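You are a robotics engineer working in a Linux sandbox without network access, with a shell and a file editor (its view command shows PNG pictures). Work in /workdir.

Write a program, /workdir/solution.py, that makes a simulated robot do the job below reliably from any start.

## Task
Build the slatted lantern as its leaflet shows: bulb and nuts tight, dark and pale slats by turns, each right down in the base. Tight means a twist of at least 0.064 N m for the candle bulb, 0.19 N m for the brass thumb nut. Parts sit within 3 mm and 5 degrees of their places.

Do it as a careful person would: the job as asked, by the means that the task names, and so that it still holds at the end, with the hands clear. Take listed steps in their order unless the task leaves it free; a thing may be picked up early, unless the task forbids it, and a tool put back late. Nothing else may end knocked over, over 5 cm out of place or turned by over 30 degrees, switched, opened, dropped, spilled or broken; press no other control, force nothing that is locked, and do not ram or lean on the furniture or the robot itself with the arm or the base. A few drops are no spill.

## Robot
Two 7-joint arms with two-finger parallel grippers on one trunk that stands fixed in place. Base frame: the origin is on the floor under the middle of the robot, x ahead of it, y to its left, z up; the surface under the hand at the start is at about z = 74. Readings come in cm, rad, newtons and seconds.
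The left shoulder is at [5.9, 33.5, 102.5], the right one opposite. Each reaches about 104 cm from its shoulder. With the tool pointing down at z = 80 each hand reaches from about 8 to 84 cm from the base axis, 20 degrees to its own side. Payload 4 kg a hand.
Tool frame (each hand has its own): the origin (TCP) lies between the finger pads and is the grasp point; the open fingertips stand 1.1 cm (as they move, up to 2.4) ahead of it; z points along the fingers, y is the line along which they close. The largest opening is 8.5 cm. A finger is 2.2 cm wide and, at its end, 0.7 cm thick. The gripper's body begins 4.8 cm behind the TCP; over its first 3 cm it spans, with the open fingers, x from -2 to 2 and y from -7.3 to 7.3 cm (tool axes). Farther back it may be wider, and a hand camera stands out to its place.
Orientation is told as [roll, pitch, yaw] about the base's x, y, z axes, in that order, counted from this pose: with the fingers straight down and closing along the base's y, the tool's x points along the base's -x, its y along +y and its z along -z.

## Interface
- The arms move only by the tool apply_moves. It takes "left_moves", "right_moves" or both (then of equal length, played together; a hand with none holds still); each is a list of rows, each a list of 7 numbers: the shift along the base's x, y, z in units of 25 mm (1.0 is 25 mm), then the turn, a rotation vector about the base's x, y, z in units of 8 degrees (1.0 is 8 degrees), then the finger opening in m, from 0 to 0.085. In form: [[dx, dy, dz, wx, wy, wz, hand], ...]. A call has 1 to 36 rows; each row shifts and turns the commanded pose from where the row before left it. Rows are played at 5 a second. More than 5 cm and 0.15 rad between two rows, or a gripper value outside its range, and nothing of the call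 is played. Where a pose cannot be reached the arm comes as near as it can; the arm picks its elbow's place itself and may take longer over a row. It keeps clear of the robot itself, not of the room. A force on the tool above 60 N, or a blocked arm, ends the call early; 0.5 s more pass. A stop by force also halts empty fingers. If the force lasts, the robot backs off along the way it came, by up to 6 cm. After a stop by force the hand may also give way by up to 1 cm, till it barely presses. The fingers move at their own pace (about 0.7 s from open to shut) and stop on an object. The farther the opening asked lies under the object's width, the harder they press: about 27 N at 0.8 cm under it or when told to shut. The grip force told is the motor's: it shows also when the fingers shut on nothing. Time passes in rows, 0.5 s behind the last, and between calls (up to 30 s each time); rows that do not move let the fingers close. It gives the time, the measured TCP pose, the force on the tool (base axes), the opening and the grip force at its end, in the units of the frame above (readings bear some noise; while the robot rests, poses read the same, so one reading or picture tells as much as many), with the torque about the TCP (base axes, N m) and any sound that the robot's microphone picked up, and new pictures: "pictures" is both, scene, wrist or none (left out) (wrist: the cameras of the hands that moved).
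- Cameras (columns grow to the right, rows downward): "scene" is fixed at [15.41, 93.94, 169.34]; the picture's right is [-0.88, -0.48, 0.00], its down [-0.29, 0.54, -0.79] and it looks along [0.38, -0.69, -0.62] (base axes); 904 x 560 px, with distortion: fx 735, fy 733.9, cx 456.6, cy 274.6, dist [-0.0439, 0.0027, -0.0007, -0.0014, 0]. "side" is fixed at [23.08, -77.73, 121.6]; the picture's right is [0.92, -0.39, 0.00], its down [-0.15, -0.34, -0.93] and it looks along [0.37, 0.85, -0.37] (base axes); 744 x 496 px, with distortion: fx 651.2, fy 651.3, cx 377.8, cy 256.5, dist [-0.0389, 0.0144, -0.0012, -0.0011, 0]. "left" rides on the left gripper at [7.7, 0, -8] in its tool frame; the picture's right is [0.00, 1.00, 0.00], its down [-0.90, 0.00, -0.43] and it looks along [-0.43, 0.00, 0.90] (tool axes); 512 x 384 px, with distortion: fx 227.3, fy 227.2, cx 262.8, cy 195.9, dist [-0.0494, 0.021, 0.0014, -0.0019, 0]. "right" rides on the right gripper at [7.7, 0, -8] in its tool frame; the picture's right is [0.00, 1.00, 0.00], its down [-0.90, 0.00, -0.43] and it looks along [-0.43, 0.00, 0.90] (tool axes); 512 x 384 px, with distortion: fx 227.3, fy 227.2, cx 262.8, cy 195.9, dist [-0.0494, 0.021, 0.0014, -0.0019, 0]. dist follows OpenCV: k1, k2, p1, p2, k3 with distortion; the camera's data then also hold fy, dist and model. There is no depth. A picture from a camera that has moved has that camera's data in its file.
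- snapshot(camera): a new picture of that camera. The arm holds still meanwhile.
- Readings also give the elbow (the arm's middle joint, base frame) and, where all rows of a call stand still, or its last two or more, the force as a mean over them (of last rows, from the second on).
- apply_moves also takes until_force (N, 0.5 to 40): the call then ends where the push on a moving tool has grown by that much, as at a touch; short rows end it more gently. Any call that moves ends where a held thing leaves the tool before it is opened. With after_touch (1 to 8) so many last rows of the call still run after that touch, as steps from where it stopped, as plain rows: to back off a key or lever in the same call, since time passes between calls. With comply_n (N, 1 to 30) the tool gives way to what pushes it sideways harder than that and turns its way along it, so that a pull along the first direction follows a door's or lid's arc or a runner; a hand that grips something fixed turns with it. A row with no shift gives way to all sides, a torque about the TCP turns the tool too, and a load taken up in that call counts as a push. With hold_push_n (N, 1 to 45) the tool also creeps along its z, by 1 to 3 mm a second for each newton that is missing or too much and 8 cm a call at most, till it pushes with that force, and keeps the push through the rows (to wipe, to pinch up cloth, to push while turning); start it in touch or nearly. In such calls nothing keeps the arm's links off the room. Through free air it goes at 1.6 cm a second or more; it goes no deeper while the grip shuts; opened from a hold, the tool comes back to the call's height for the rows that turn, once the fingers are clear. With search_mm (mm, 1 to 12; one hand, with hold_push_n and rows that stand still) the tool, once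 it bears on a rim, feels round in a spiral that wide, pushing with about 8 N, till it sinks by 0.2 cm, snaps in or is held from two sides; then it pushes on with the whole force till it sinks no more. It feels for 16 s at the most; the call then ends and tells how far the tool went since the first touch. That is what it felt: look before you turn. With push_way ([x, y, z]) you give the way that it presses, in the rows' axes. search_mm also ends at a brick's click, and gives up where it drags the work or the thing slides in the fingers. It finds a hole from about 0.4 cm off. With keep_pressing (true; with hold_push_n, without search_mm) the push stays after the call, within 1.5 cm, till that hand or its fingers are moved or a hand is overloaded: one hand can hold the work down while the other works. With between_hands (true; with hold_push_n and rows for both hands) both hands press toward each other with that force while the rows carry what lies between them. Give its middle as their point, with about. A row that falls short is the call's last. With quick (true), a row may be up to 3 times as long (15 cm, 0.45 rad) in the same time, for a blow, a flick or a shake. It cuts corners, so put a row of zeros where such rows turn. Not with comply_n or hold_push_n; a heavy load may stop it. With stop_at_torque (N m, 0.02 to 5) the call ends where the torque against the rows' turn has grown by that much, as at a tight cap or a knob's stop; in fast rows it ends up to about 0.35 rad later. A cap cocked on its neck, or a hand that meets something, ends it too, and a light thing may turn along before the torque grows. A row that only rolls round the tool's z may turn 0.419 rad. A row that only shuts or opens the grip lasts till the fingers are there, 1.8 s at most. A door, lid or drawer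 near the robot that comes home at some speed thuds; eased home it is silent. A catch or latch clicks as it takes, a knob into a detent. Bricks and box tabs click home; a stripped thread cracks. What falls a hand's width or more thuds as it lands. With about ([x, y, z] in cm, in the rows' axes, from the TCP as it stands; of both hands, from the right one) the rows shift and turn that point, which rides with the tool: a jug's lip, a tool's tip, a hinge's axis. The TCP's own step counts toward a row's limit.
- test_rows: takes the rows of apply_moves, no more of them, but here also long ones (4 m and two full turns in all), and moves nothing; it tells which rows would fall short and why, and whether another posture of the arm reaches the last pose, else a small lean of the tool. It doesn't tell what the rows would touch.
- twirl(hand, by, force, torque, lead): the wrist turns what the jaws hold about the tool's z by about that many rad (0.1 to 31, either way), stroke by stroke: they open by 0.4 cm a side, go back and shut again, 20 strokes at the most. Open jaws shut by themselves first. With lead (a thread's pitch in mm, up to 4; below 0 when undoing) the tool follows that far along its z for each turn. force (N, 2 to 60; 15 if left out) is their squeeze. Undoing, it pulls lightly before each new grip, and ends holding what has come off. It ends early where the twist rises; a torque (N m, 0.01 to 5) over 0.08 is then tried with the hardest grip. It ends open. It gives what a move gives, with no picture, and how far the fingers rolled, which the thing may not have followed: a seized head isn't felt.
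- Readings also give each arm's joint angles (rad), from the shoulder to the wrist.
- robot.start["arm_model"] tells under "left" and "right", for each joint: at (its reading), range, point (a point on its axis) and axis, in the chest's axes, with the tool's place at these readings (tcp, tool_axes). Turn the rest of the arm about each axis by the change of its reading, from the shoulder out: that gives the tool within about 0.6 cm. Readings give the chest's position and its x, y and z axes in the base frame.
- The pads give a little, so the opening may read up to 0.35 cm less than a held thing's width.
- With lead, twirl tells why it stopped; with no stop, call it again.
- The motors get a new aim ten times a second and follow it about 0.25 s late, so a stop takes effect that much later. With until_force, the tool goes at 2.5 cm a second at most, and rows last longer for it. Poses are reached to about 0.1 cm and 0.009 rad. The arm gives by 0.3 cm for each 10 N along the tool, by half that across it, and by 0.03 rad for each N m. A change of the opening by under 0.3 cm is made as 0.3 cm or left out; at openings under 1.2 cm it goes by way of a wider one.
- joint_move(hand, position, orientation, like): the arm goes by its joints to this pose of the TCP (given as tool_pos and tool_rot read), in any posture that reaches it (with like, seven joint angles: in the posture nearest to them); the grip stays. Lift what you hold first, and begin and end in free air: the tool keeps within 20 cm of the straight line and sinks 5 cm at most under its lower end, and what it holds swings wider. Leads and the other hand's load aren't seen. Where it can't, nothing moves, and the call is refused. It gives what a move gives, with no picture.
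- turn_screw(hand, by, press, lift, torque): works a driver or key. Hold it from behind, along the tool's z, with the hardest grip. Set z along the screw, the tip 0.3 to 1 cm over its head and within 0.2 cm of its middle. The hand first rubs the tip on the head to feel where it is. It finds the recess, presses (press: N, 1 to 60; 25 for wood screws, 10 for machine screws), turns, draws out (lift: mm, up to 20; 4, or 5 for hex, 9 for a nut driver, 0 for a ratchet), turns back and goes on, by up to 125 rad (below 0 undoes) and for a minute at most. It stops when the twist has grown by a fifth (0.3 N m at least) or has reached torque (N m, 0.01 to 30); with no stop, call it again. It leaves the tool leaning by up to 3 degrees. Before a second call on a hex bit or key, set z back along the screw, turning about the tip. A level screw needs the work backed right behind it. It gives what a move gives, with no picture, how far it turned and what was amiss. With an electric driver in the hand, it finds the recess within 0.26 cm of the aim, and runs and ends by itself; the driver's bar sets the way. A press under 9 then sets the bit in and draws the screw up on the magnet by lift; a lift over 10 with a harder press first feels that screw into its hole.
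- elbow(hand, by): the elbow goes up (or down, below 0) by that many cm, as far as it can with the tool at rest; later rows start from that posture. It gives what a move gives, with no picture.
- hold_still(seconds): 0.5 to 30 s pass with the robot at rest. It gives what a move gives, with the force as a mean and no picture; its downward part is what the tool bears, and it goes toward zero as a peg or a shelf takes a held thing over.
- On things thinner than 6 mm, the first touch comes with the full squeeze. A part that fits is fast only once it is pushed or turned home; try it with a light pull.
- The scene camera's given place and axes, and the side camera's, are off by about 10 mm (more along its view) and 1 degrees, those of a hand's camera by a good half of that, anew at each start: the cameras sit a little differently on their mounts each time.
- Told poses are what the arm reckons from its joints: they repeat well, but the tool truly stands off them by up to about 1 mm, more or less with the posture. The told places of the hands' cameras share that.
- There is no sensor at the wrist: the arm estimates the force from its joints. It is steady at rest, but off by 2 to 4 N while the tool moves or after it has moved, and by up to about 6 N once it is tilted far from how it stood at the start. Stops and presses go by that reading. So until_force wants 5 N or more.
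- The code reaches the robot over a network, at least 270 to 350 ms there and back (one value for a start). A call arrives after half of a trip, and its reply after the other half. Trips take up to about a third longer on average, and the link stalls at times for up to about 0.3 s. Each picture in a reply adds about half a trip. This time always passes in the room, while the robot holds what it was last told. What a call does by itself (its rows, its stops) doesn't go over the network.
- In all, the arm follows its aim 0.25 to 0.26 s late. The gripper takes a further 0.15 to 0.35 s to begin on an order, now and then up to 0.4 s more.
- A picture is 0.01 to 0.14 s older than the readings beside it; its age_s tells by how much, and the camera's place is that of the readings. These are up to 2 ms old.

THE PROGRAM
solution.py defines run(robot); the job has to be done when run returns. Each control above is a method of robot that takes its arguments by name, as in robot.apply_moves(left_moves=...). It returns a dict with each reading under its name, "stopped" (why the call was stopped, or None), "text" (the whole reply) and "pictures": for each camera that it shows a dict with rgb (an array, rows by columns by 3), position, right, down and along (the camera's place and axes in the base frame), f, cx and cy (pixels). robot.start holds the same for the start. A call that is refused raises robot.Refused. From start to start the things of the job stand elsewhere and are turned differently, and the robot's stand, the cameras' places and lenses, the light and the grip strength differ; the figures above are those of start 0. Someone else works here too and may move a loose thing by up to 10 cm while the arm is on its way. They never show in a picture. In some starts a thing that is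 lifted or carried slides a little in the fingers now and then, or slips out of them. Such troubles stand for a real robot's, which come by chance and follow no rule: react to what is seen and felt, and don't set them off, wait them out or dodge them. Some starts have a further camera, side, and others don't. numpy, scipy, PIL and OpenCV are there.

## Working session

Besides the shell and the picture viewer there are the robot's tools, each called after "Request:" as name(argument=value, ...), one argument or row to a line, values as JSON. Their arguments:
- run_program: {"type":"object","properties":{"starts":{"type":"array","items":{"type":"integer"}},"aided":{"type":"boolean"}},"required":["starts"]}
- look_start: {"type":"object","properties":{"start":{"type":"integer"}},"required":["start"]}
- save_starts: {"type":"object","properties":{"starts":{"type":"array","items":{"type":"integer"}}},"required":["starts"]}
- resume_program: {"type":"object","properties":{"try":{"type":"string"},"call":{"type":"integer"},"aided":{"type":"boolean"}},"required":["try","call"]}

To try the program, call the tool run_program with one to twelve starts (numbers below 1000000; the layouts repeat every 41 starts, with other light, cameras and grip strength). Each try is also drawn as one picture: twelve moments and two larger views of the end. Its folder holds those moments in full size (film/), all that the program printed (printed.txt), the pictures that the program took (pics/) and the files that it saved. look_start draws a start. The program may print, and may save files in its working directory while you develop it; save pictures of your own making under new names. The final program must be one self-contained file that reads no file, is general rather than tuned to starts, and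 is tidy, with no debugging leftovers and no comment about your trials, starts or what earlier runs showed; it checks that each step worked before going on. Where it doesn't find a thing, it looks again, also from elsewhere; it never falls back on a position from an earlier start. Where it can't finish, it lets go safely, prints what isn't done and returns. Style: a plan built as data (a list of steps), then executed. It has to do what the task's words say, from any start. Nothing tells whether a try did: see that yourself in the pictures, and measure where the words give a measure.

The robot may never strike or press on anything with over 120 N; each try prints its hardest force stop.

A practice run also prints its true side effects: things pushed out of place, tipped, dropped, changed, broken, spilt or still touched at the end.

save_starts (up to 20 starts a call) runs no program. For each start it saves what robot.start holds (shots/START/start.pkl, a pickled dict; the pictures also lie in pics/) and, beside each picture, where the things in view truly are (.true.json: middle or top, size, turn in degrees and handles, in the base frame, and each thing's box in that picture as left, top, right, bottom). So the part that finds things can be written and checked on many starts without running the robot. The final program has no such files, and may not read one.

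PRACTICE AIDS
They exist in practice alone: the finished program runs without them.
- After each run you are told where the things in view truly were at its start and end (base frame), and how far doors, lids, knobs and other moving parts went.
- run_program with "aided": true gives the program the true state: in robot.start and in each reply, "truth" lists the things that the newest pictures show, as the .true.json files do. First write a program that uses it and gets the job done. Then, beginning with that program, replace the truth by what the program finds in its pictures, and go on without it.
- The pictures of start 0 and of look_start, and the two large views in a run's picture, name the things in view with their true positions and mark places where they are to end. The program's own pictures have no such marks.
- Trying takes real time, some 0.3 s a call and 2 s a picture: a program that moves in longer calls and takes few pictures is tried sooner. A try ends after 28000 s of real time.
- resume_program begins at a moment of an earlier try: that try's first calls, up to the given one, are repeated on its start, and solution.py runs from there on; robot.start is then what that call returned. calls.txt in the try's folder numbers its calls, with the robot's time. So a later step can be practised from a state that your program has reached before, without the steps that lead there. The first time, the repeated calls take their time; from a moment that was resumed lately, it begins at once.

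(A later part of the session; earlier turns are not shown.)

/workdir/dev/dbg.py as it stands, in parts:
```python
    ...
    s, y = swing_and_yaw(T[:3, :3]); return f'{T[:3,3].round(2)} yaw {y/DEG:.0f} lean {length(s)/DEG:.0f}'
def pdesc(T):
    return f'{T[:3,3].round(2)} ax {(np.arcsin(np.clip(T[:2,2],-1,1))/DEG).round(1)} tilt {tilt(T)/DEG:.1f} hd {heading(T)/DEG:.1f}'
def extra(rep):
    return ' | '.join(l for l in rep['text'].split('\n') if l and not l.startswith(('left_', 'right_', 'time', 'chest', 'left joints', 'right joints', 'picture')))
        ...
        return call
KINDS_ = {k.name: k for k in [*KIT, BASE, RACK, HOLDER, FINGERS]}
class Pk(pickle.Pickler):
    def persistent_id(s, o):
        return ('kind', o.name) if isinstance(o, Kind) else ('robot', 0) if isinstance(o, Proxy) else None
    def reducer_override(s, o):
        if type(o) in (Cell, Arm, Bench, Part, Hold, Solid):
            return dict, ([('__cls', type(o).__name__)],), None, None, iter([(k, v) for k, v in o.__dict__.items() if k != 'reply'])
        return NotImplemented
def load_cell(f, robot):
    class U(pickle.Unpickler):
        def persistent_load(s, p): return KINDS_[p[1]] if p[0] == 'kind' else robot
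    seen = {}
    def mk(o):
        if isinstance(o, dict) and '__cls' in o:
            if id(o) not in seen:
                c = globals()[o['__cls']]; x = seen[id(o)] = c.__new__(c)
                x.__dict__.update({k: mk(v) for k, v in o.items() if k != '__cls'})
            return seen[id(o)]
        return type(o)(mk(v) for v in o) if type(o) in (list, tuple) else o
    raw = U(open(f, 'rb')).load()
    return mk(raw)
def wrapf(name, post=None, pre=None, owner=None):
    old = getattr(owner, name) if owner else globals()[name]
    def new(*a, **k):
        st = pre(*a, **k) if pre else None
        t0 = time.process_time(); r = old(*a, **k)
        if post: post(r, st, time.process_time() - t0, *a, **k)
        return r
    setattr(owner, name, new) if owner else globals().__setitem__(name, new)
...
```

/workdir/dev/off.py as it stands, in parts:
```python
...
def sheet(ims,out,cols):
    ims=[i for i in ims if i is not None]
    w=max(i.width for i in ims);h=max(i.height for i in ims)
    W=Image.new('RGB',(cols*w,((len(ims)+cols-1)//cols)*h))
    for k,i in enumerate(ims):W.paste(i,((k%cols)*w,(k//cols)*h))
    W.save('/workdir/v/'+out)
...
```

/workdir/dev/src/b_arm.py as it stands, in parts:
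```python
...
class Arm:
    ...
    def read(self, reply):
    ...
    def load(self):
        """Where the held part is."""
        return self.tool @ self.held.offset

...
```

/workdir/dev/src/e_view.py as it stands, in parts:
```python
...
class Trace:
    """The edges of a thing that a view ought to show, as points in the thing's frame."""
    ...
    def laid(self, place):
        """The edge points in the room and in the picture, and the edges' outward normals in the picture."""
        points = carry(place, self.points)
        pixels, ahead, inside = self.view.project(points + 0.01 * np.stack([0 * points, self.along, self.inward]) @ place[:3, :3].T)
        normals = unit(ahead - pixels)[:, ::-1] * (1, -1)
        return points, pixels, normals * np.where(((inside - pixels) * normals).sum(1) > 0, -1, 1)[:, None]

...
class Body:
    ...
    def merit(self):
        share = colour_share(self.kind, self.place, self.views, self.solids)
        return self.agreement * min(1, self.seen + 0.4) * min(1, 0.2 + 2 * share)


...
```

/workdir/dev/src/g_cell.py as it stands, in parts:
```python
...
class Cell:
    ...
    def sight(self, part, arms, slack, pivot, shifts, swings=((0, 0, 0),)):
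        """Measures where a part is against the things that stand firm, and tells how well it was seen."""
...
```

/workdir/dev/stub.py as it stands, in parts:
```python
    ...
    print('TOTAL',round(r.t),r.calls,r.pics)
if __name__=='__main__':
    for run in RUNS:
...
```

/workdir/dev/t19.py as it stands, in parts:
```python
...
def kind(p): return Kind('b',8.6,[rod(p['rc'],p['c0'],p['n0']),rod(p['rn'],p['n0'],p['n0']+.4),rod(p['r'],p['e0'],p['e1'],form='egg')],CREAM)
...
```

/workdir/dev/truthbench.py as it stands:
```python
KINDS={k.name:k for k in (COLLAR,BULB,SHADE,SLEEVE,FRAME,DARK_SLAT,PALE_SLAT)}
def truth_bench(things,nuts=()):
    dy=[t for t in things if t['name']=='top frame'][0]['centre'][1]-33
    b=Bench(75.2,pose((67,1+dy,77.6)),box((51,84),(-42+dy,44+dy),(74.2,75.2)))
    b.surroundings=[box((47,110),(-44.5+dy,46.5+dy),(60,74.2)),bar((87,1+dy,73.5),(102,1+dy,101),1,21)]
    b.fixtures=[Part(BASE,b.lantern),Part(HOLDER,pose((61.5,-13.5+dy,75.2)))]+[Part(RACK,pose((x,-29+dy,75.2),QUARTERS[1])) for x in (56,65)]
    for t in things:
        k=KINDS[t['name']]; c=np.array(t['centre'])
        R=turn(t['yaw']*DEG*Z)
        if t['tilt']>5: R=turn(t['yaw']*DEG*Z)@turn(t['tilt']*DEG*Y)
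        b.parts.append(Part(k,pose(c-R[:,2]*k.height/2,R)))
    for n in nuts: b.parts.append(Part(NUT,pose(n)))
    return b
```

Request:
run_program(
  starts=[4,5,10,11],
)

```text
start 4: the program ran to its end; ended at 696 s after 292 calls; force stops 0; side effects: none; picture: runs/014_start4/film.png
truly, at the start (base frame, cm): brass collar middle [76.0, 17.0, 75.9], turned -90.0 degrees; opal shade middle [65.0, 20.7, 80.7], turned 115.0 degrees; top frame middle [72.5, 33.0, 76.9], turned -90.0 degrees; corner sleeve middle [58.5, 40.0, 81.7], turned -90.0 degrees; corner sleeve middle [58.5, 34.5, 81.7], turned -90.0 degrees; corner sleeve middle [58.5, 29.0, 81.7], turned -90.0 degrees; corner sleeve middle [58.5, 23.5, 81.7], turned -90.0 degrees; dark slat middle [56.0, -21.3, 84.4], turned 0.0 degrees; pale slat middle [65.0, -26.3, 84.4], turned 0.0 degrees; dark slat middle [56.0, -31.3, 84.4], turned 0.0 degrees; pale slat middle [56.0, -26.3, 84.4], turned 0.0 degrees; dark slat middle [65.0, -36.3, 84.4], turned 0.0 degrees; pale slat middle [65.0, -21.3, 84.4], turned 0.0 degrees; dark slat middle [65.0, -31.3, 84.4], turned 0.0 degrees; pale slat middle [56.0, -36.3, 84.4], turned 0.0 degrees; candle bulb middle [61.5, -13.5, 79.8], turned -90.0 degrees
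truly, at the end (base frame, cm): brass collar middle [67.0, 1.0, 78.3], turned -102.0 degrees; opal shade middle [67.0, 1.2, 83.4], turned 100.0 degrees; top frame middle [72.5, 33.0, 76.9], turned -90.0 degrees; corner sleeve middle [58.5, 40.0, 81.7], turned -90.0 degrees; corner sleeve middle [58.5, 34.5, 81.7], turned -90.0 degrees; corner sleeve middle [72.7, 6.8, 97.1], turned -123.0 degrees; corner sleeve middle [72.7, 6.8, 84.1], turned -97.0 degrees; dark slat middle [56.0, -21.3, 84.4], turned 0.0 degrees; pale slat middle [65.0, -26.3, 84.4], turned 0.0 degrees; dark slat middle [56.0, -31.3, 84.4], turned 0.0 degrees; pale slat middle [56.0, -26.3, 84.4], turned 0.0 degrees; dark slat middle [65.0, -36.3, 84.4], turned 0.0 degrees; pale slat middle [65.0, -21.3, 84.4], turned 0.0 degrees; dark slat middle [65.0, -31.3, 84.4], turned 0.0 degrees; pale slat middle [56.0, -36.3, 84.4], turned 0.0 degrees; candle bulb middle [67.0, 1.0, 83.0], turned -69.0 degrees
sleeve onto the far left rod: the corner sleeve is not seen in its place
sleeve onto the far left rod: the corner sleeve does not go into its place
sleeve onto the far left rod: the corner sleeve does not go into its place
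sleeve onto the far left rod: the corner sleeve is not seen in its place
Not done: sleeve onto the far left rod; sleeve onto the far right rod; sleeve onto the near left rod; sleeve onto the near right rod; frame onto the rods; nut o
END call 292 t=695.5 real 1606 pics 119

start 5: the program ran to its end; ended at 687 s after 298 calls; force stops 0; side effects: none; picture: runs/014_start5/film.png
truly, at the start (base frame, cm): brass collar middle [52.0, 36.1, 75.9], turned -2.0 degrees; opal shade middle [75.9, 22.9, 80.7], turned -61.0 degrees; top frame middle [72.5, 38.0, 76.9], turned -90.0 degrees; corner sleeve middle [58.5, 45.0, 81.7], turned -90.0 degrees; corner sleeve middle [58.5, 39.5, 81.7], turned -90.0 degrees; corner sleeve middle [58.5, 34.0, 81.7], turned -90.0 degrees; corner sleeve middle [58.5, 28.5, 81.7], turned -90.0 degrees; dark slat middle [56.0, -16.3, 84.4], turned 0.0 degrees; pale slat middle [65.0, -21.3, 84.4], turned 0.0 degrees; dark slat middle [56.0, -26.3, 84.4], turned 0.0 degrees; pale slat middle [56.0, -21.3, 84.4], turned 0.0 degrees; dark slat middle [65.0, -31.3, 84.4], turned 0.0 degrees; pale slat middle [65.0, -16.3, 84.4], turned 0.0 degrees; dark slat middle [65.0, -26.3, 84.4], turned 0.0 degrees; pale slat middle [56.0, -31.3, 84.4], turned 0.0 degrees; candle bulb middle [61.5, -8.5, 79.8], turned -90.0 degrees
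truly, at the end (base frame, cm): brass collar middle [67.0, 6.0, 78.3], turned -33.0 degrees; opal shade middle [67.1, 6.0, 83.4], turned -90.0 degrees; top frame middle [72.5, 38.0, 76.9], turned -90.0 degrees; corner sleeve middle [58.5, 45.0, 81.7], turned -90.0 degrees; corner sleeve middle [58.5, 39.5, 81.7], turned -90.0 degrees; corner sleeve middle [72.1, -7.9, 81.7], turned -126.0 degrees; corner sleeve middle [72.9, 11.7, 84.1], turned -112.0 degrees; dark slat middle [56.0, -16.3, 84.4], turned 0.0 degrees; pale slat middle [65.0, -21.3, 84.4], turned 0.0 degrees; dark slat middle [56.0, -26.3, 84.4], turned 0.0 degrees; pale slat middle [56.0, -21.3, 84.4], turned 0.0 degrees; dark slat middle [65.0, -31.3, 84.4], turned 0.0 degrees; pale slat middle [65.0, -16.3, 84.4], turned 0.0 degrees; dark slat middle [65.0, -26.3, 84.4], turned 0.0 degrees; pale slat middle [56.0, -31.3, 84.4], turned 0.0 degrees; candle bulb middle [67.0, 6.0, 83.0], turned -43.0 degrees
sleeve onto the far left rod: the corner sleeve is not seen in its place
sleeve onto the far left rod: the corner sleeve is not seen in its place
sleeve onto the far left rod: the corner sleeve does not go into its place
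sleeve onto the far left rod: the corner sleeve does not go into its place
Not done: sleeve onto the far left rod; sleeve onto the far right rod; sleeve onto the near left rod; sleeve onto the near right rod; frame onto the rods; nut o
END call 298 t=686.9 real 1453 pics 124

start 10: the program ran to its end; ended at 180 s after 80 calls; force stops 0; side effects: none; picture: runs/014_start10/film.png
truly, at the start (base frame, cm): brass collar middle [66.7, 8.7, 75.9], turned -77.0 degrees; opal shade middle [53.6, 19.8, 80.7], turned -96.0 degrees; top frame middle [72.5, 23.0, 76.9], turned -90.0 degrees; corner sleeve middle [58.5, 30.0, 81.7], turned -90.0 degrees; corner sleeve middle [58.5, 24.5, 81.7], turned -90.0 degrees; corner sleeve middle [58.5, 19.0, 81.7], turned -90.0 degrees; corner sleeve middle [58.5, 13.5, 81.7], turned -90.0 degrees; dark slat middle [56.0, -31.3, 84.4], turned 0.0 degrees; pale slat middle [65.0, -36.3, 84.4], turned 0.0 degrees; dark slat middle [56.0, -41.3, 84.4], turned 0.0 degrees; pale slat middle [56.0, -36.3, 84.4], turned 0.0 degrees; dark slat middle [65.0, -46.3, 84.4], turned 0.0 degrees; pale slat middle [65.0, -31.3, 84.4], turned 0.0 degrees; dark slat middle [65.0, -41.3, 84.4], turned 0.0 degrees; pale slat middle [56.0, -46.3, 84.4], turned 0.0 degrees; candle bulb middle [61.5, -23.5, 79.8], turned -90.0 degrees
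truly, at the end (base frame, cm): brass collar middle [66.7, 8.7, 75.9], turned -77.0 degrees; opal shade middle [53.6, 19.8, 80.7], turned -96.0 degrees; top frame middle [72.5, 23.0, 76.9], turned -90.0 degrees; corner sleeve middle [58.5, 30.0, 81.7], turned -90.0 degrees; corner sleeve middle [58.5, 24.5, 81.7], turned -90.0 degrees; corner sleeve middle [58.5, 19.0, 81.7], turned -90.0 degrees; corner sleeve middle [58.5, 13.5, 81.7], turned -90.0 degrees; dark slat middle [56.0, -31.3, 84.4], turned 0.0 degrees; pale slat middle [65.0, -36.3, 84.4], turned 0.0 degrees; dark slat middle [56.0, -41.3, 84.4], turned 0.0 degrees; pale slat middle [56.0, -36.3, 84.4], turned 0.0 degrees; dark slat middle [65.0, -46.3, 84.4], turned 0.0 degrees; pale slat middle [65.0, -31.3, 84.4], turned 0.0 degrees; dark slat middle [65.0, -41.3, 84.4], turned 0.0 degrees; pale slat middle [56.0, -46.3, 84.4], turned 0.0 degrees; candle bulb middle [61.5, -23.5, 79.8], turned -90.0 degrees
collar over the socket: the right arm stopped: the arm fell short
collar over the socket: the right arm stopped: the arm fell short
collar over the socket: the right arm stopped: the arm fell short
collar over the socket: the right arm stopped: the arm fell short
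Not done: collar over the socket; bulb into the socket; screw the bulb tight; shade into the collar; sleeve onto the far left rod; sleeve onto the far right rod
END call 80 t=180.2 real 200 pics 42

start 11: the program ran to its end; ended at 779 s after 335 calls; force stops 0; side effects: none; picture: runs/014_start11/film.png
truly, at the start (base frame, cm): brass collar middle [76.0, 17.0, 75.9], turned -90.0 degrees; opal shade middle [52.0, 18.6, 80.7], turned 131.0 degrees; top frame middle [72.5, 33.0, 76.9], turned -90.0 degrees; corner sleeve middle [58.5, 40.0, 81.7], turned -90.0 degrees; corner sleeve middle [58.5, 34.5, 81.7], turned -90.0 degrees; corner sleeve middle [58.5, 29.0, 81.7], turned -90.0 degrees; corner sleeve middle [58.5, 23.5, 81.7], turned -90.0 degrees; dark slat middle [56.0, -21.3, 84.4], turned 0.0 degrees; pale slat middle [65.0, -26.3, 84.4], turned 0.0 degrees; dark slat middle [56.0, -31.3, 84.4], turned 0.0 degrees; pale slat middle [56.0, -26.3, 84.4], turned 0.0 degrees; dark slat middle [65.0, -36.3, 84.4], turned 0.0 degrees; pale slat middle [65.0, -21.3, 84.4], turned 0.0 degrees; dark slat middle [65.0, -31.3, 84.4], turned 0.0 degrees; pale slat middle [56.0, -36.3, 84.4], turned 0.0 degrees; candle bulb middle [63.0, -16.8, 79.5], turned 41.0 degrees
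truly, at the end (base frame, cm): brass collar middle [66.9, 1.0, 78.3], turned -105.0 degrees; opal shade middle [66.9, 1.0, 83.4], turned 130.0 degrees; top frame middle [72.5, 33.0, 76.9], turned -90.0 degrees; corner sleeve middle [58.5, 40.0, 81.7], turned -90.0 degrees; corner sleeve middle [58.5, 34.5, 81.7], turned -90.0 degrees; corner sleeve middle [71.8, -13.9, 81.7], turned -140.0 degrees; corner sleeve middle [72.8, 6.7, 84.1], turned -93.0 degrees; dark slat middle [56.0, -21.3, 84.4], turned 0.0 degrees; pale slat middle [65.0, -26.3, 84.4], turned 0.0 degrees; dark slat middle [56.0, -31.3, 84.4], turned 0.0 degrees; pale slat middle [56.0, -26.3, 84.4], turned 0.0 degrees; dark slat middle [65.0, -36.3, 84.4], turned 0.0 degrees; pale slat middle [65.0, -21.3, 84.4], turned 0.0 degrees; dark slat middle [65.0, -31.3, 84.4], turned 0.0 degrees; pale slat middle [56.0, -36.3, 84.4], turned 0.0 degrees; candle bulb middle [67.0, 0.9, 83.0], turned -118.0 degrees
sleeve onto the far left rod: the corner sleeve is not seen in its place
sleeve onto the far left rod: the corner sleeve does not go into its place
sleeve onto the far left rod: the corner sleeve does not go into its place
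sleeve onto the far left rod: the corner sleeve does not go into its place
Not done: sleeve onto the far left rod; sleeve onto the far right rod; sleeve onto the near left rod; sleeve onto the near right rod; frame onto the rods; nut o
END call 335 t=778.5 real 1790 pics 139
```

```bash
cd /workdir/runs; cut -c1-220 014_start4/log.txt | head -110
```

```text
STEP 0 call 0 t=0.0 real 0: find the parts
    survey cpu 34 lantern [67.    1.12 77.64] ax [0. 0.] tilt 0.0 hd 0.0
      top frame [72.47 33.08 76.49] ax [0.1 0.1] tilt 0.1 hd 0.0 0.72
      opal shade [64.98 20.78 75.24] ax [0. 0.] tilt 0.0 hd 0.0 0.84
      brass collar [75.98 17.06 75.24] ax [0. 0.] tilt 0.0 hd 0.0 0.80
      candle bulb [ 61.57 -13.42  75.55] ax [-0.4  0.2] tilt 0.5 hd -0.0 0.78
      thumb nut [51.69 18.87 75.24] ax [0. 0.] tilt 0.0 hd 0.0 0.83
      thumb nut [56.4  12.57 75.24] ax [0. 0.] tilt 0.0 hd 0.0 0.81
      thumb nut [ 76.11 -14.95  75.24] ax [0. 0.] tilt 0.0 hd 0.0 0.80
      thumb nut [51.24 -9.82 75.24] ax [0. 0.] tilt 0.0 hd 0.0 0.74
      bulb holder [ 61.52 -13.37  75.33] ax [0.3 0.7] tilt 0.8 hd -0.3 0.49
STEP 1 call 21 t=30.7 real 91: collar over the socket
    pick 21 left [75.68 16.98 77.58] yaw 15 lean 15 held [-0.31  0.    2.34] yaw 0 lean 15 open 7.46 cost 0.31
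    sight 23 l brass collar: [76.02 17.05 75.24] ax [0. 0.] tilt 0.0 hd -0.0 moved [ 0.04 -0.01 -0.  ] 0.0deg merit 0.79 agr 0.79 seen 1.00 cpu 0.1
    sight 25 l brass collar: [76.06 17.07 75.23] ax [0.3 0. ] tilt 0.3 hd -0.0 moved [ 0.04  0.02 -0.  ] 0.3deg merit 0.84 agr 0.84 seen 1.00 cpu 0.1
    sight 31 l brass collar: [67.11  1.25 95.11] ax [2.4 0.1] tilt 2.4 hd 0.2 moved [ 0.11 -0.01 -0.06] 2.4deg merit 0.37 agr 0.64 seen 1.00 cpu 0.1
    watch 32 [ 70.97 -13.75  92.27] yaw 105 lean 35 cpu 0.3
    sight 35 lr brass collar: [66.97  1.1  81.31] ax [3.6 2.5] tilt 4.4 hd -0.1 moved [-0.15  0.09  0.12] 2.5deg merit 0.55 agr 0.64 seen 1.69 cpu 0.3
    steer 38 x3 miss [ 0.04 -0.04  0.01] ax [-0.12  0.14] tool [66.71  0.9  83.61] yaw -0 lean 19
    lower 39 short 0.09 miss [ 0.05 -0.07] f [-2.6 -0.1  4.1] op 5.6 
    sight 41 lr brass collar: [67.02  1.04 77.76] ax [ 1.1 -0.8] tilt 1.4 hd 0.2 moved [-0.04 -0.01  0.03] 1.9deg merit 0.55 agr 0.59 seen 1.30 cpu 0.3
    sight 45 lr brass collar: [67.03  1.02 77.66] ax [0.2 1.3] tilt 1.3 hd 0.2 moved [ 0.02 -0.1   0.02] 1.3deg merit 0.79 agr 0.79 seen 1.68 cpu 0.2
STEP 2 call 45 t=104.4 real 176: bulb into the socket
    pick 45 right [ 61.52 -13.39  82.04] yaw -30 lean 0 held [0.   0.   6.49] yaw 0 lean 0 open 5.25 cost 1.61
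    sight 48 r candle bulb: [ 61.58 -13.38  75.55] ax [-0.3  0.2] tilt 0.4 hd -0.0 moved [0.01 0.04 0.  ] 0.1deg merit 0.84 agr 0.84 seen 1.00 cpu 0.1
    sight 50 r candle bulb: [ 61.61 -13.37  75.55] ax [-0.5  0.3] tilt 0.6 hd -0.0 moved [ 0.03  0.01 -0.  ] 0.2deg merit 0.86 agr 0.86 seen 0.90 cpu 0.1
    sight 56 r candle bulb: [67.82  1.61 95.22] ax [-7.7 -3.3] tilt 8.4 hd -15.3 moved [ 0.09 -0.04 -0.  ] 0.8deg merit 0.57 agr 0.57 seen 1.00 cpu 0.1
    watch 57 [51.96  1.26 95.56] yaw 0 lean 35 cpu 0.2
    sight 60 lr candle bulb: [67.09  1.1  81.26] ax [-0.5  0.3] tilt 0.6 hd -15.1 moved [-0.13  0.11  0.08] 0.5deg merit 0.64 agr 0.64 seen 1.90 cpu 0.3 | brass collar off [ 0.03 -0.08  0.01] -0.0
    steer 63 x3 miss [-0.05  0.04 -0.06] ax [ 0.22 -0.01] tool [67.05  1.04 87.61] yaw -15 lean 1
    lower 64 short 0.02 miss [-0.07  0.01] f [-1.2 -1.5  5.5] op 3.47 
    sight 66 lr candle bulb: [67.07  1.12 79.64] ax [-1.  0.] tilt 1.0 hd -15.1 moved [ 0.13  0.   -0.02] 1.1deg merit 0.69 agr 0.69 seen 1.63 cpu 0.3 | brass collar off [ 0.03 -0.09  0.01] -0.0
STEP 3 call 66 t=145.7 real 224: screw the bulb tight
    twirl 67 fingers rolled: 17.628 | strokes: 6 ['stopped', 'text', 'time', 'chest position', 'chest axes', 'fingers rolled', 'strokes', 'pictures']
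    twirl 68 fingers rolled: 0.733 | strokes: 2 | stopped: the twist at the wrist rose to the torque asked for ['stopped', 'text', 'time', 'chest position', 'chest axes', 'fingers rolled', 'strokes', 'pictures']
    sight 71 lr candle bulb: [67.03  1.17 78.84] ax [ 0.  -0.4] tilt 0.4 hd -15.1 moved [0.02 0.06 0.09] 0.4deg merit 0.66 agr 0.66 seen 1.74 cpu 0.2 | brass collar off [ 0.06 -0.08  0.01] 0.0
STEP 4 call 71 t=242.4 real 459: shade into the collar
    pick 71 left [64.76 20.73 85.89] yaw 15 lean 15 held [-0.23  0.   10.65] yaw 0 lean 15 open 6.8 cost 0.17
    sight 73 l opal shade: [65.04 20.75 75.25] ax [-0.2  0. ] tilt 0.2 hd 0.0 moved [ 0.06 -0.03  0.01] 0.2deg merit 0.86 agr 0.86 seen 1.00 cpu 0.1
    sight 75 l opal shade: [65.08 20.76 75.27] ax [-0.4 -0.2] tilt 0.5 hd -0.0 moved [0.05 0.01 0.02] 0.3deg merit 0.74 agr 0.74 seen 1.00 cpu 0.1
    sight 82 l opal shade: [67.01  1.09 95.3 ] ax [-0.4  0.1] tilt 0.4 hd 0.0 moved [-0.04 -0.05  0.12] 0.3deg merit 0.68 agr 0.68 seen 1.00 cpu 0.1
    watch 84 [ 67.04 -14.23  98.84] yaw 90 lean 35 cpu 0.3
    sight 87 lr opal shade: [67.07  1.06 88.22] ax [0.1 0.4] tilt 0.4 hd -0.0 moved [-0.    0.12 -0.01] 0.4deg merit 0.76 agr 0.76 seen 1.81 cpu 0.4 | brass collar off [ 0.02 -0.06  0.01] -0.0
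    steer 88 x1 miss [ 0.02 -0.03  0.03] ax [0.05 0.04] tool [66.81  0.92 98.75] yaw -0 lean 15
    lower 89 short 0.15 miss [ 0.06 -0.07] f [-1.   0.6  5. ] op 4.93 
    sight 91 lr opal shade: [67.13  1.01 78.  ] ax [-0.3 -0.1] tilt 0.4 hd 0.1 moved [ 0.04  0.02 -0.04] 0.2deg merit 0.75 agr 0.75 seen 1.41 cpu 0.4 | brass collar off [ 0.03 -0.07  0.01] 0.0
    sight 95 lr opal shade: [67.2   1.04 78.  ] ax [-0.8 -0. ] tilt 0.8 hd 0.1 moved [ 0.17 -0.    0.11] 0.8deg merit 0.82 agr 0.82 seen 1.85 cpu 0.2 | brass collar off [ 0.02 -0.05  0.01] 0.0
STEP 5 call 95 t=291.9 real 530: sleeve onto the far left rod
    pick 95 left [57.9  23.41 88.16] yaw 15 lean 30 held [-0.6   0.   12.85] yaw 0 lean 30 open 3.35 cost 0.59
    sight 97 l corner sleeve: [58.55 23.55 75.31] ax [-0.3 -0.1] tilt 0.4 hd -0.0 moved [ 0.07 -0.04 -0.  ] 0.4deg merit 0.90 agr 0.90 seen 1.00 cpu 0.1
    sight 99 l corner sleeve: [58.57 23.55 75.3 ] ax [-0.5 -0.1] tilt 0.5 hd -0.0 moved [ 0.02 -0.   -0.01] 0.1deg merit 0.87 agr 0.87 seen 1.00 cpu 0.1
    sight 105 l corner sleeve: [72.92  7.08 95.17] ax [-0.6  0.1] tilt 0.6 hd 15.3 moved [ 0.05 -0.    0.09] 0.2deg merit 0.73 agr 0.73 seen 1.00 cpu 0.1
    watch 106 [ 68.86  -7.72 101.96] yaw 75 lean 35 cpu 0.2
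    sight 109 lr corner sleeve: [72.72  6.86 93.14] ax [0.4 0.2] tilt 0.4 hd 14.8 moved [-0.08  0.19  0.02] 0.2deg merit 0.78 agr 0.78 seen 1.77 cpu 0.3 | brass collar off [ 0.02 -0.01 -0.  ] 0.0
    steer 111 x2 miss [0.02 0.03 0.05] ax [-0.41 -0.03] tool [ 72.15   6.6  105.7 ] yaw 15 lean 30
    lower 112 short 14.14 miss [0.04 0.01] f [-0.2 -2.5  0.1] op 1.48 TOUCH
    sight 114 lr corner sleeve: [72.74  6.95 91.74] ax [ 0.1 -0.3] tilt 0.3 hd 14.9 moved [-0.1   0.03 -0.04] 0.5deg merit 0.76 agr 0.76 seen 1.75 cpu 0.3 | brass collar off [ 0.02 -0.02 -0.  ] 0.0
    steer 115 x1 miss [ 0.02 -0.05 -0.03] ax [ 0.14 -0.21] tool [ 72.27   6.51 105.06] yaw 15 lean 30
    lower 116 short 0.09 miss [0.06 0.03] f [-1.2 -1.1  5. ] op 1.48 
    sight 118 lr corner sleeve: [72.91  6.93 77.72] ax [-0.3 -0.2] tilt 0.4 hd 14.9 moved [ 0.05 -0.02 -0.01] 0.3deg merit 0.16 agr 0.79 seen 1.61 cpu 0.3 | brass collar off [ 0.03 -0.05  0.  ] 0.0
    sight 122 lr corner sleeve: [72.9   6.95 77.67] ax [-0.4 -0.2] tilt 0.4 hd 14.9 moved [0.1  0.03 0.03] 0.4deg merit 0.17 agr 0.85 seen 1.91 cpu 0.2 | brass collar off [ 0.02 -0.    0.  ] 0.0
sleeve onto the far left rod: the corner sleeve is not seen in its place
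  RECOVER 122
    survey cpu 4 lantern [67.    1.12 77.64] ax [0. 0.] tilt 0.0 hd 0.0
      top frame [72.45 33.08 76.5 ] ax [0.2 0.2] tilt 0.3 hd -0.0 0.75
      corner sleeve [58.48 40.1  75.27] ax [-0.  -0.2] tilt 0.2 hd 0.1 0.87
      corner sleeve [58.47 29.07 75.34] ax [ 0.  -0.1] tilt 0.1 hd -0.0 0.81
      corner sleeve [58.48 34.57 75.31] ax [-0.  -0.1] tilt 0.1 hd -0.0 0.79
      dark slat [ 65.1  -36.41  75.53] ax [-0.   1.1] tilt 1.1 hd 0.5 0.71
      dark slat [ 56.02 -21.34  75.58] ax [0.2 0.9] tilt 0.9 hd 0.2 0.70
      dark slat [ 56.12 -31.37  75.59] ax [-0.1  1. ] tilt 1.0 hd 0.3 0.69
      dark slat [ 65.07 -31.35  75.58] ax [0. 1.] tilt 1.0 hd -0.0 0.64
      pale slat [ 56.09 -26.4   75.57] ax [-0.1  1.1] tilt 1.1 hd 0.0 0.71
      pale slat [ 65.02 -26.37  75.59] ax [0.2 1. ] tilt 1.0 hd -0.6 0.69
      pale slat [ 56.11 -36.31  75.54] ax [0.  0.9] tilt 0.9 hd 0.1 0.68
      pale slat [ 64.87 -20.99  75.54] ax [ 1.3 -1.7] tilt 2.2 hd 0.5 0.48
      thumb nut [ 76.09 -14.95  75.24] ax [0. 0.] tilt 0.0 hd 0.0 0.86
      thumb nut [56.4  12.6  75.24] ax [0. 0.] tilt 0.0 hd 0.0 0.83
      thumb nut [51.7  18.88 75.24] ax [0. 0.] tilt 0.0 hd 0.0 0.77
      thumb nut [51.24 -9.81 75.24] ax [0. 0.] tilt 0.0 hd 0.0 0.76
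      corner sleeve [65.94 25.04 76.03] ax [87.6  1.1] tilt 92.2 hd 91.1 0.56
      bulb holder [ 61.52 -13.37  75.33] ax [0.3 0.7] tilt 0.8 hd -0.3 0.49
    pick 149 left [57.9  28.9  88.18] yaw 15 lean 30 held [-0.6   0.   12.85] yaw 0 lean 30 open 3.35 cost 0.58
    sight 151 l corner sleeve: [58.54 29.05 75.33] ax [-0.4 -0.1] tilt 0.4 hd -0.0 moved [ 0.07 -0.02 -0.01] 0.4deg merit 0.88 agr 0.88 seen 1.00 cpu 0.1
    sight 153 l corner sleeve: [58.59 29.07 75.33] ax [-0.4 -0.1] tilt 0.4 hd -0.0 moved [ 0.04  0.02 -0.01] 0.0deg merit 0.82 agr 0.82 seen 1.00 cpu 0.1
    sight 160 l corner sleeve: [72.89  6.94 95.12] ax [-0.4 -0.1] tilt 0.4 hd 15.2 moved [-0.03 -0.02 -0.01] 0.1deg merit 0.72 agr 0.72 seen 1.00 cpu 0.1
    watch 162 [ 68.88  -7.73 101.84] yaw 75 lean 35 cpu 0.2
    sight 165 lr corner sleeve: [72.73  7.02 93.01] ax [-0.3  0.1] tilt 0.3 hd 14.6 moved [-0.06  0.16  0.07] 0.3deg merit 0.77 agr 0.77 seen 1.76 cpu 0.3 | brass collar off [ 0.02 -0.02 -0.  ] 0.0
    steer 167 x2 miss [ 0.06 -0.01 -0.05] ax [-0.3   0.21] tool [ 72.37   6.72 105.68] yaw 15 lean 30
    lower 168 short 13.13 miss [0.07 0.02] f [-1.1 -1.7  1.1] op 1.48 TOUCH
    sight 170 lr corner sleeve: [72.82  6.96 90.72] ax [0.2 0.2] tilt 0.3 hd 14.8 moved [-0.05  0.03 -0.05] 0.7deg merit 0.74 agr 0.74 seen 1.75 cpu 0.3 | brass collar off [ 0.02 -0.03 -0.  ] 0.0
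    steer 173 x3 miss [ 0.04 -0.02  0.09] ax [0.21 0.21] tool [ 72.36   6.7  104.25] yaw 15 lean 30
    lower 174 short 13.09 miss [0.11 0.04] f [ 1.5 -1.9  0.5] op 1.48 TOUCH
    sight 176 lr corner sleeve: [72.78  6.95 90.71] ax [0.5 0.1] tilt 0.5 hd 15.0 moved [-0.13 -0.01 -0.03] 0.7deg merit 0.73 agr 0.73 seen 1.75 cpu 0.3 | brass collar off [ 0.02 -0.01 -0.  ] 0.0
    lower 178 short 11.25 miss [0.07 0.06] f [ 0.2 -1.9 -0.5] op 1.48 TOUCH
    sight 180 lr corner sleeve: [72.8   6.89 88.62] ax [0.5 0.2] tilt 0.5 hd 15.0 moved [-0.07 -0.09 -0.27] 0.2deg merit 0.66 agr 0.66 seen 1.75 cpu 0.3 | brass collar off [ 0.02 -0.02 -0.  ] 0.0
    steer 182 x2 miss [-0.01  0.01 -0.04] ax [0.6  0.27] tool [ 72.56   6.76 102.31] yaw 15 lean 30
    lower 183 short 11.36 miss [0.31 0.06] f [-1.  -1.7 -0.4] op 1.48 TOUCH
    sight 185 lr corner sleeve: [72.75  6.85 88.82] ax [1.6 1. ] tilt 1.9 hd 15.2 moved [-0.36 -0.13 -0.18] 1.9deg merit 0.65 agr 0.65 seen 1.76 cpu 0.3 | brass collar off [ 0.01 -0.01  0.  ] 0.0
    steer 188 x3 miss [ 0.03 -0.03 -0.02] ax [ 0.2  -0.09] tool [ 72.2    6.63 102.7 ] yaw 15 lean 33
    lower 189 short 11.10 miss [0.15 0.09] f [ 1.  -2.7 -1.2] op 1.48 TOUCH
    sight 191 lr corner sleeve: [72.81  6.88 86.49] ax [0.1 0.4] tilt 0.4 hd 14.9 moved [-0.14 -0.13 -2.25] 0.8deg merit 0.73 agr 0.73 seen 1.93 cpu 0.4 | brass collar off [ 0.01 -0.02 -0.  ] 0.0
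    steer 194 x3 miss [-0.05 -0.06 -0.  ] ax [0.69 0.79] tool [ 72.39   6.92 102.63] yaw 15 lean 33
    lower 195 short 8.90 miss [0.26 0.17] f [ 1.6 -2.9  0.5] op 1.48 TOUCH
    sight 197 lr corner sleeve: [72.75  6.89 86.53] ax [1.3 1.3] tilt 1.8 hd 15.0 moved [-0.31 -0.2  -0.01] 1.1deg merit 0.66 agr 0.66 seen 1.98 cpu 0.4 | brass collar off [ 0.01 -0.02 -0.  ] 0.0
    steer 200 x3 miss [-0.04  0.03  0.03] ax [-0.14 -0.49] tool [ 72.21   6.48 102.71] yaw 15 lean 35
    lower 201 short 8.79 miss [ 0.09 -0.18] f [ 0.3 -1.9 -1. ] op 1.48 TOUCH
    sight 203 lr corner sleeve: [72.78  6.93 86.43] ax [ 0.4 -0.9] tilt 1.0 hd 14.8 moved [-0.11  0.2  -0.01] 1.2deg merit 0.70 agr 0.70 seen 1.95 cpu 0.3 | brass collar off [ 0.02 -0.02 -0.  ] -0.0
    lower 205 short 7.77 miss [0.33 0.02] f [-0.1 -2.4 -0.7] op 1.48 TOUCH
    sight 207 lr corner sleeve: [72.78  6.84 85.38] ax [0.8 1.1] tilt 1.4 hd 15.0 moved [-0.35 -0.1  -0.04] 1.5deg merit 0.74 agr 0.74 seen 1.96 cpu 0.3 | brass collar off [ 0.01 -0.02 -0.  ] -0.0
```

```bash
cd /workdir/runs; cut -c1-220 014_start10/log.txt | head -22; grep -v snap 014_start10/moves.txt | sed -n 14,24p | cut -c1-420
```

```text
STEP 0 call 0 t=0.0 real 0: find the parts
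    survey cpu 28 lantern [66.95 -8.96 77.56] ax [0. 0.] tilt 0.0 hd -0.1
      top frame [72.48 22.99 76.41] ax [0.1 0. ] tilt 0.1 hd -0.1 0.74
      opal shade [53.59 19.82 75.16] ax [0. 0.] tilt 0.0 hd 0.0 0.79
      brass collar [66.67  8.68 75.16] ax [0. 0.] tilt 0.0 hd 0.0 0.72
      candle bulb [ 61.43 -23.47  75.54] ax [0.1 0.5] tilt 0.5 hd -0.0 0.77
      thumb nut [ 82.51 -26.26  75.16] ax [0. 0.] tilt 0.0 hd 0.0 0.82
      thumb nut [53.98  2.04 75.16] ax [0. 0.] tilt 0.0 hd 0.0 0.77
      thumb nut [ 51.22 -19.91  75.16] ax [0. 0.] tilt 0.0 hd 0.0 0.77
      thumb nut [51.96 11.84 75.16] ax [0. 0.] tilt 0.0 hd 0.0 0.75
      bulb holder [ 61.45 -23.43  75.27] ax [-0.2  0.6] tilt 0.7 hd 0.0 0.52
STEP 1 call 21 t=29.5 real 85: collar over the socket
    pick 21 right [66.37  8.6  77.5 ] yaw 15 lean 15 held [-0.31  0.    2.34] yaw 0 lean 15 open 7.46 cost 0.92
collar over the socket: the right arm stopped: the arm fell short
  RECOVER 22
    survey cpu 3 lantern [66.95 -8.96 77.56] ax [0. 0.] tilt 0.0 hd -0.1
      top frame [72.48 22.99 76.41] ax [0.  0.1] tilt 0.1 hd -0.1 0.72
      corner sleeve [58.49 30.01 75.32] ax [-0.1 -0. ] tilt 0.1 hd -0.0 0.78
      corner sleeve [58.46 13.53 75.28] ax [ 0.  -0.1] tilt 0.1 hd 0.0 0.71
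      corner sleeve [58.48 24.52 75.3 ] ax [-0.  -0.1] tilt 0.1 hd -0.0 0.71
      corner sleeve [58.46 19.03 75.26] ax [ 0.  -0.1] tilt 0.1 hd 0.0 0.68
      dark slat [ 55.97 -31.47  75.55] ax [-0.  1.] tilt 1.0 hd -0.0 0.72
19 t=29.5 apply_moves r 12  [ 56.04 -44.04 109.05] yaw -0 lean 20 f [-1.0, 0.7, -0.4] tq [-0.23, -0.1, -0.1] op 8.53 sq 0.1 q7 2.775 
22 t=63.0 apply_moves r 14  [ 63.93  -4.3  100.34] yaw 11 lean 14 f [-0.4, -0.7, -2.2] tq [0.01, -0.08, -0.05] op 7.53 sq 0.1 q7 2.332 right hand out of reach, approached as far as the arm can: row 11 (row 11: joint 1 at its end (1 is at the shoulder); short by 1.7 cm and 0.017 rad)
23 t=64.0 apply_moves l 1  [ 55.96  24.01 110.94] yaw -25 lean 8 f [3.4, -1.4, -0.3] tq [0.4, 0.58, -0.18] op 8.53 sq 0.0 q7 3.012 
24 t=65.0 apply_moves r 1  [ 64.05  -4.48 101.43] yaw 11 lean 14 f [1.0, -0.9, -3.2] tq [0.02, 0.03, -0.01] op 7.53 sq 0.2 q7 2.34 right hand out of reach, approached as far as the arm can: row 1 (row 1: joint 1 at its end (1 is at the shoulder); short by 1.0 cm and 0.017 rad)
25 t=71.1 apply_moves l 26  [ 53.46  36.21 109.45] yaw 172 lean 11 f [1.6, -1.6, 0.6] tq [0.38, 0.4, -0.05] op 8.53 sq 0.0 q7 0.155 
26 t=77.0 apply_moves l 25  [ 50.93  47.99 107.87] yaw 0 lean 20 f [3.4, -2.0, 0.7] tq [0.46, 0.49, 0.01] op 8.53 sq 0.1 q7 -2.536 
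27 t=79.7 apply_moves r 6  [ 51.05 -19.97 107.92] yaw 25 lean 8 f [0.3, 1.1, -0.7] tq [-0.17, -0.08, 0.03] op 8.53 sq 0.0 q7 2.623 
30 t=83.8 apply_moves l 36  [ 53.27  44.68 107.34] yaw -67 lean 19 f [3.0, 0.5, 0.6] tq [0.1, 0.48, -0.11] op 8.53 sq 0.1 q7 -1.506 right hand out of reach, approached as far as the arm can: row 9 (row 9: joint 1 at its end (1 is at the shoulder); short by 1.2 cm and 0.052 rad)
30 t=83.8 apply_moves r 36  [ 54.38  -1.32 107.08] yaw -22 lean 13 f [-0.2, -0.9, -1.7] tq [0.01, -0.01, -0.08] op 8.53 sq 0.1 q7 1.616 right hand out of reach, approached as far as the arm can: row 9 (row 9: joint 1 at its end (1 is at the shoulder); short by 1.2 cm and 0.052 rad)
31 t=85.0 apply_moves l 2  [ 53.8   43.87 107.23] yaw -82 lean 15 f [0.5, -0.3, -0.6] tq [0.15, 0.22, 0.13] op 8.53 sq 0.1 q7 -1.319 
31 t=85.0 apply_moves r 2  [ 54.38  -1.35 107.08] yaw -22 lean 13 f [0.4, -0.8, -1.4] tq [0.01, 0.14, -0.05] op 8.53 sq 0.1 q7 1.616 
```

```bash
cd /workdir/dev; cat > rs.py <<'EOF'
# replay of a sight call: python rs.py RUN CALL
exec(open('/workdir/dev/off.py').read())
_d=open('/workdir/dev/dbg.py').read()
exec(_d[_d.index("def pdesc"):_d.index("def extra")]); exec(_d[_d.index("KINDS_ ="):_d.index("class Pk")]); exec(_d[_d.index("def load_cell"):_d.index("def wrapf")])
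class Replay:
    def __init__(s,run,pic):
        s.files=sorted(glob.glob(f'/workdir/runs/{run}/pics/*.png')); s.files=[f for f in s.files if not os.path.basename(f).startswith('000')]; s.pic=pic; s.shown=[]
    def snapshot(s,camera):
        f=s.files[s.pic]; s.pic+=1; assert camera in f,(f,camera); s.shown.append(f)
        d=json.load(open(f.replace('.png','.json'))); d['rgb']=np.array(Image.open(f).convert('RGB')); return {'pictures':{camera:d}}
def load_sight(run,n):
    r=Replay(run,0); d=load_sight_raw(run,n,r); r.pic=d['pic']; return d
def load_sight_raw(run,n,r):
    class U(pickle.Unpickler):
        def persistent_load(s,p): return KINDS_[p[1]] if p[0]=='kind' else r
    raw=U(open(f'/workdir/runs/{run}/sight_{n:03d}.pkl','rb')).load(); seen={}
    def mk(o):
        if isinstance(o,dict) and '__cls' in o:
            if id(o) not in seen:
                c=globals()[o['__cls']]; x=seen[id(o)]=c.__new__(c); x.__dict__.update({k:mk(v) for k,v in o.items() if k!='__cls'})
            return seen[id(o)]
        return type(o)(mk(v) for v in o) if type(o) in (list,tuple) else o
    return {k:mk(v) for k,v in raw.items()}
def replay(run,n):
    d=load_sight(run,n); c=d['cell']; arms=[a for a in c.arms if a.side in d['arms']]; was=d['part'].place
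    body=c.sight(d['part'],arms,*d['args'],**d['kw']); return c,d['part'],body,was
def sights(run): return sorted(int(f[-7:-4]) for f in glob.glob(f'/workdir/runs/{run}/sight_*.pkl'))
def prev(run,n): return max(k for k in sights(run) if k<n)
if __name__=='__main__':
    ims=[]
    for a in sys.argv[1:]:
        run,n=a.split(':'); c,part,body,was=replay(run,prev(run,int(n)))
        print(a,part.kind.name,pdesc(part.place),'merit %.2f agr %.2f seen %.2f'%(body.merit(),body.agreement,body.seen),c.robot.shown)
        for v in body.views:
            im=Image.fromarray(v.rgb).resize((768,576),Image.BICUBIC); dr=ImageDraw.Draw(im); t=Trace(part.kind,part.place,v,body.solids)
            if len(t.points):
                for p in (t.laid(part.place)[1]+.5)*1.5: dr.rectangle([p[0]-.5,p[1]-.5,p[0]+.5,p[1]+.5],fill=(255,0,0))
            ims.append(im)
    sheet(ims,'rs.png',2)
EOF
ls /workdir/runs/014_start4/pics | head -8; export OMP_NUM_THREADS=1; python rs.py 014_start4:122 014_start5:$(grep -n "not seen" -B1 /workdir/runs/014_start5/log.txt | head -1 | awk '{print $3}'); python - <<'EOF'
import pickle
s=pickle.load(open('/workdir/shots/0/start.pkl','rb'))
for side in ('left','right'):
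    m=s['arm_model'][side]; print(side); 
    for k in m: print(' ',k,m[k])
EOF
```

```text
000_left.json
000_left.png
000_right.json
000_right.png
000_scene.json
000_scene.png
000_side.json
000_side.png
014_start4:122 corner sleeve [72.9   6.95 77.67] ax [-0.4 -0.2] tilt 0.4 hd 14.9 merit 0.17 agr 0.85 seen 1.91 ['/workdir/runs/014_start4/pics/145_left.png', '/workdir/runs/014_start4/pics/146_right.png']
014_start5:119 corner sleeve [72.97 11.8  77.56] ax [-0.2  0.1] tilt 0.2 hd -0.1 merit 0.17 agr 0.86 seen 1.89 ['/workdir/runs/014_start5/pics/141_left.png', '/workdir/runs/014_start5/pics/142_right.png']
left
  at [-0.13875, 0.35971, -0.45797, 1.55806, 0.16424, 1.26135, 2.79672]
  range [[-3.05433, 3.05433], [-2.19911, 2.19911], [-3.05433, 3.05433], [0.03491, 2.53073], [-3.05433, 3.05433], [-2.04204, 2.04204], [-3.05433, 3.05433]]
  point [[6.0, 33.0, -12.84], [5.93, 33.53, 0.0], [13.17, 35.19, 19.69], [20.32, 35.61, 39.48], [38.84, 28.31, 33.25], [48.34, 24.9, 30.03], [48.34, 24.88, 13.29]]
  axis [[0.0, 0.0, -1.0], [-0.1383, 0.9904, 0.0], [0.3486, 0.0487, 0.936], [0.2858, 0.9456, -0.1556], [0.897, -0.3211, -0.3037], [0.337, 0.9415, 0.0001], [0.0008, -0.0002, -1.0]]
  slides [False, False, False, False, False, False, False]
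  tcp [48.35, 24.88, -0.92]
  tool_axes [[-1.0, -0.0011, -0.0008], [-0.0011, 1.0, -0.0002], [0.0008, -0.0002, -1.0]]
right
  at [-0.41347, 0.54611, -1.11701, 1.37357, 0.48677, 1.51337, 2.47208]
  range [[-3.05433, 3.05433], [-2.19911, 2.19911], [-3.05433, 3.05433], [0.03491, 2.53073], [-3.05433, 3.05433], [-2.04204, 2.04204], [-3.05433, 3.05433]]
  point [[6.0, -33.0, -12.84], [5.78, -33.49, 0.0], [15.53, -38.47, 17.98], [25.2, -42.4, 36.25], [41.2, -29.06, 35.39], [49.49, -22.49, 34.8], [49.51, -22.47, 18.05]]
  axis [[0.0, 0.0, 1.0], [0.4018, 0.9157, 0.0], [-0.4756, 0.2087, -0.8546], [-0.5272, 0.7101, 0.4667], [-0.7837, -0.6186, 0.0558], [-0.6195, 0.785, -0.0003], [-0.0014, -0.0007, 1.0]]
  slides [False, False, False, False, False, False, False]
  tcp [49.53, -22.46, 3.85]
  tool_axes [[-1.0, 0.0013, -0.0014], [0.0013, 1.0, 0.0007], [0.0014, 0.0007, -1.0]]
```

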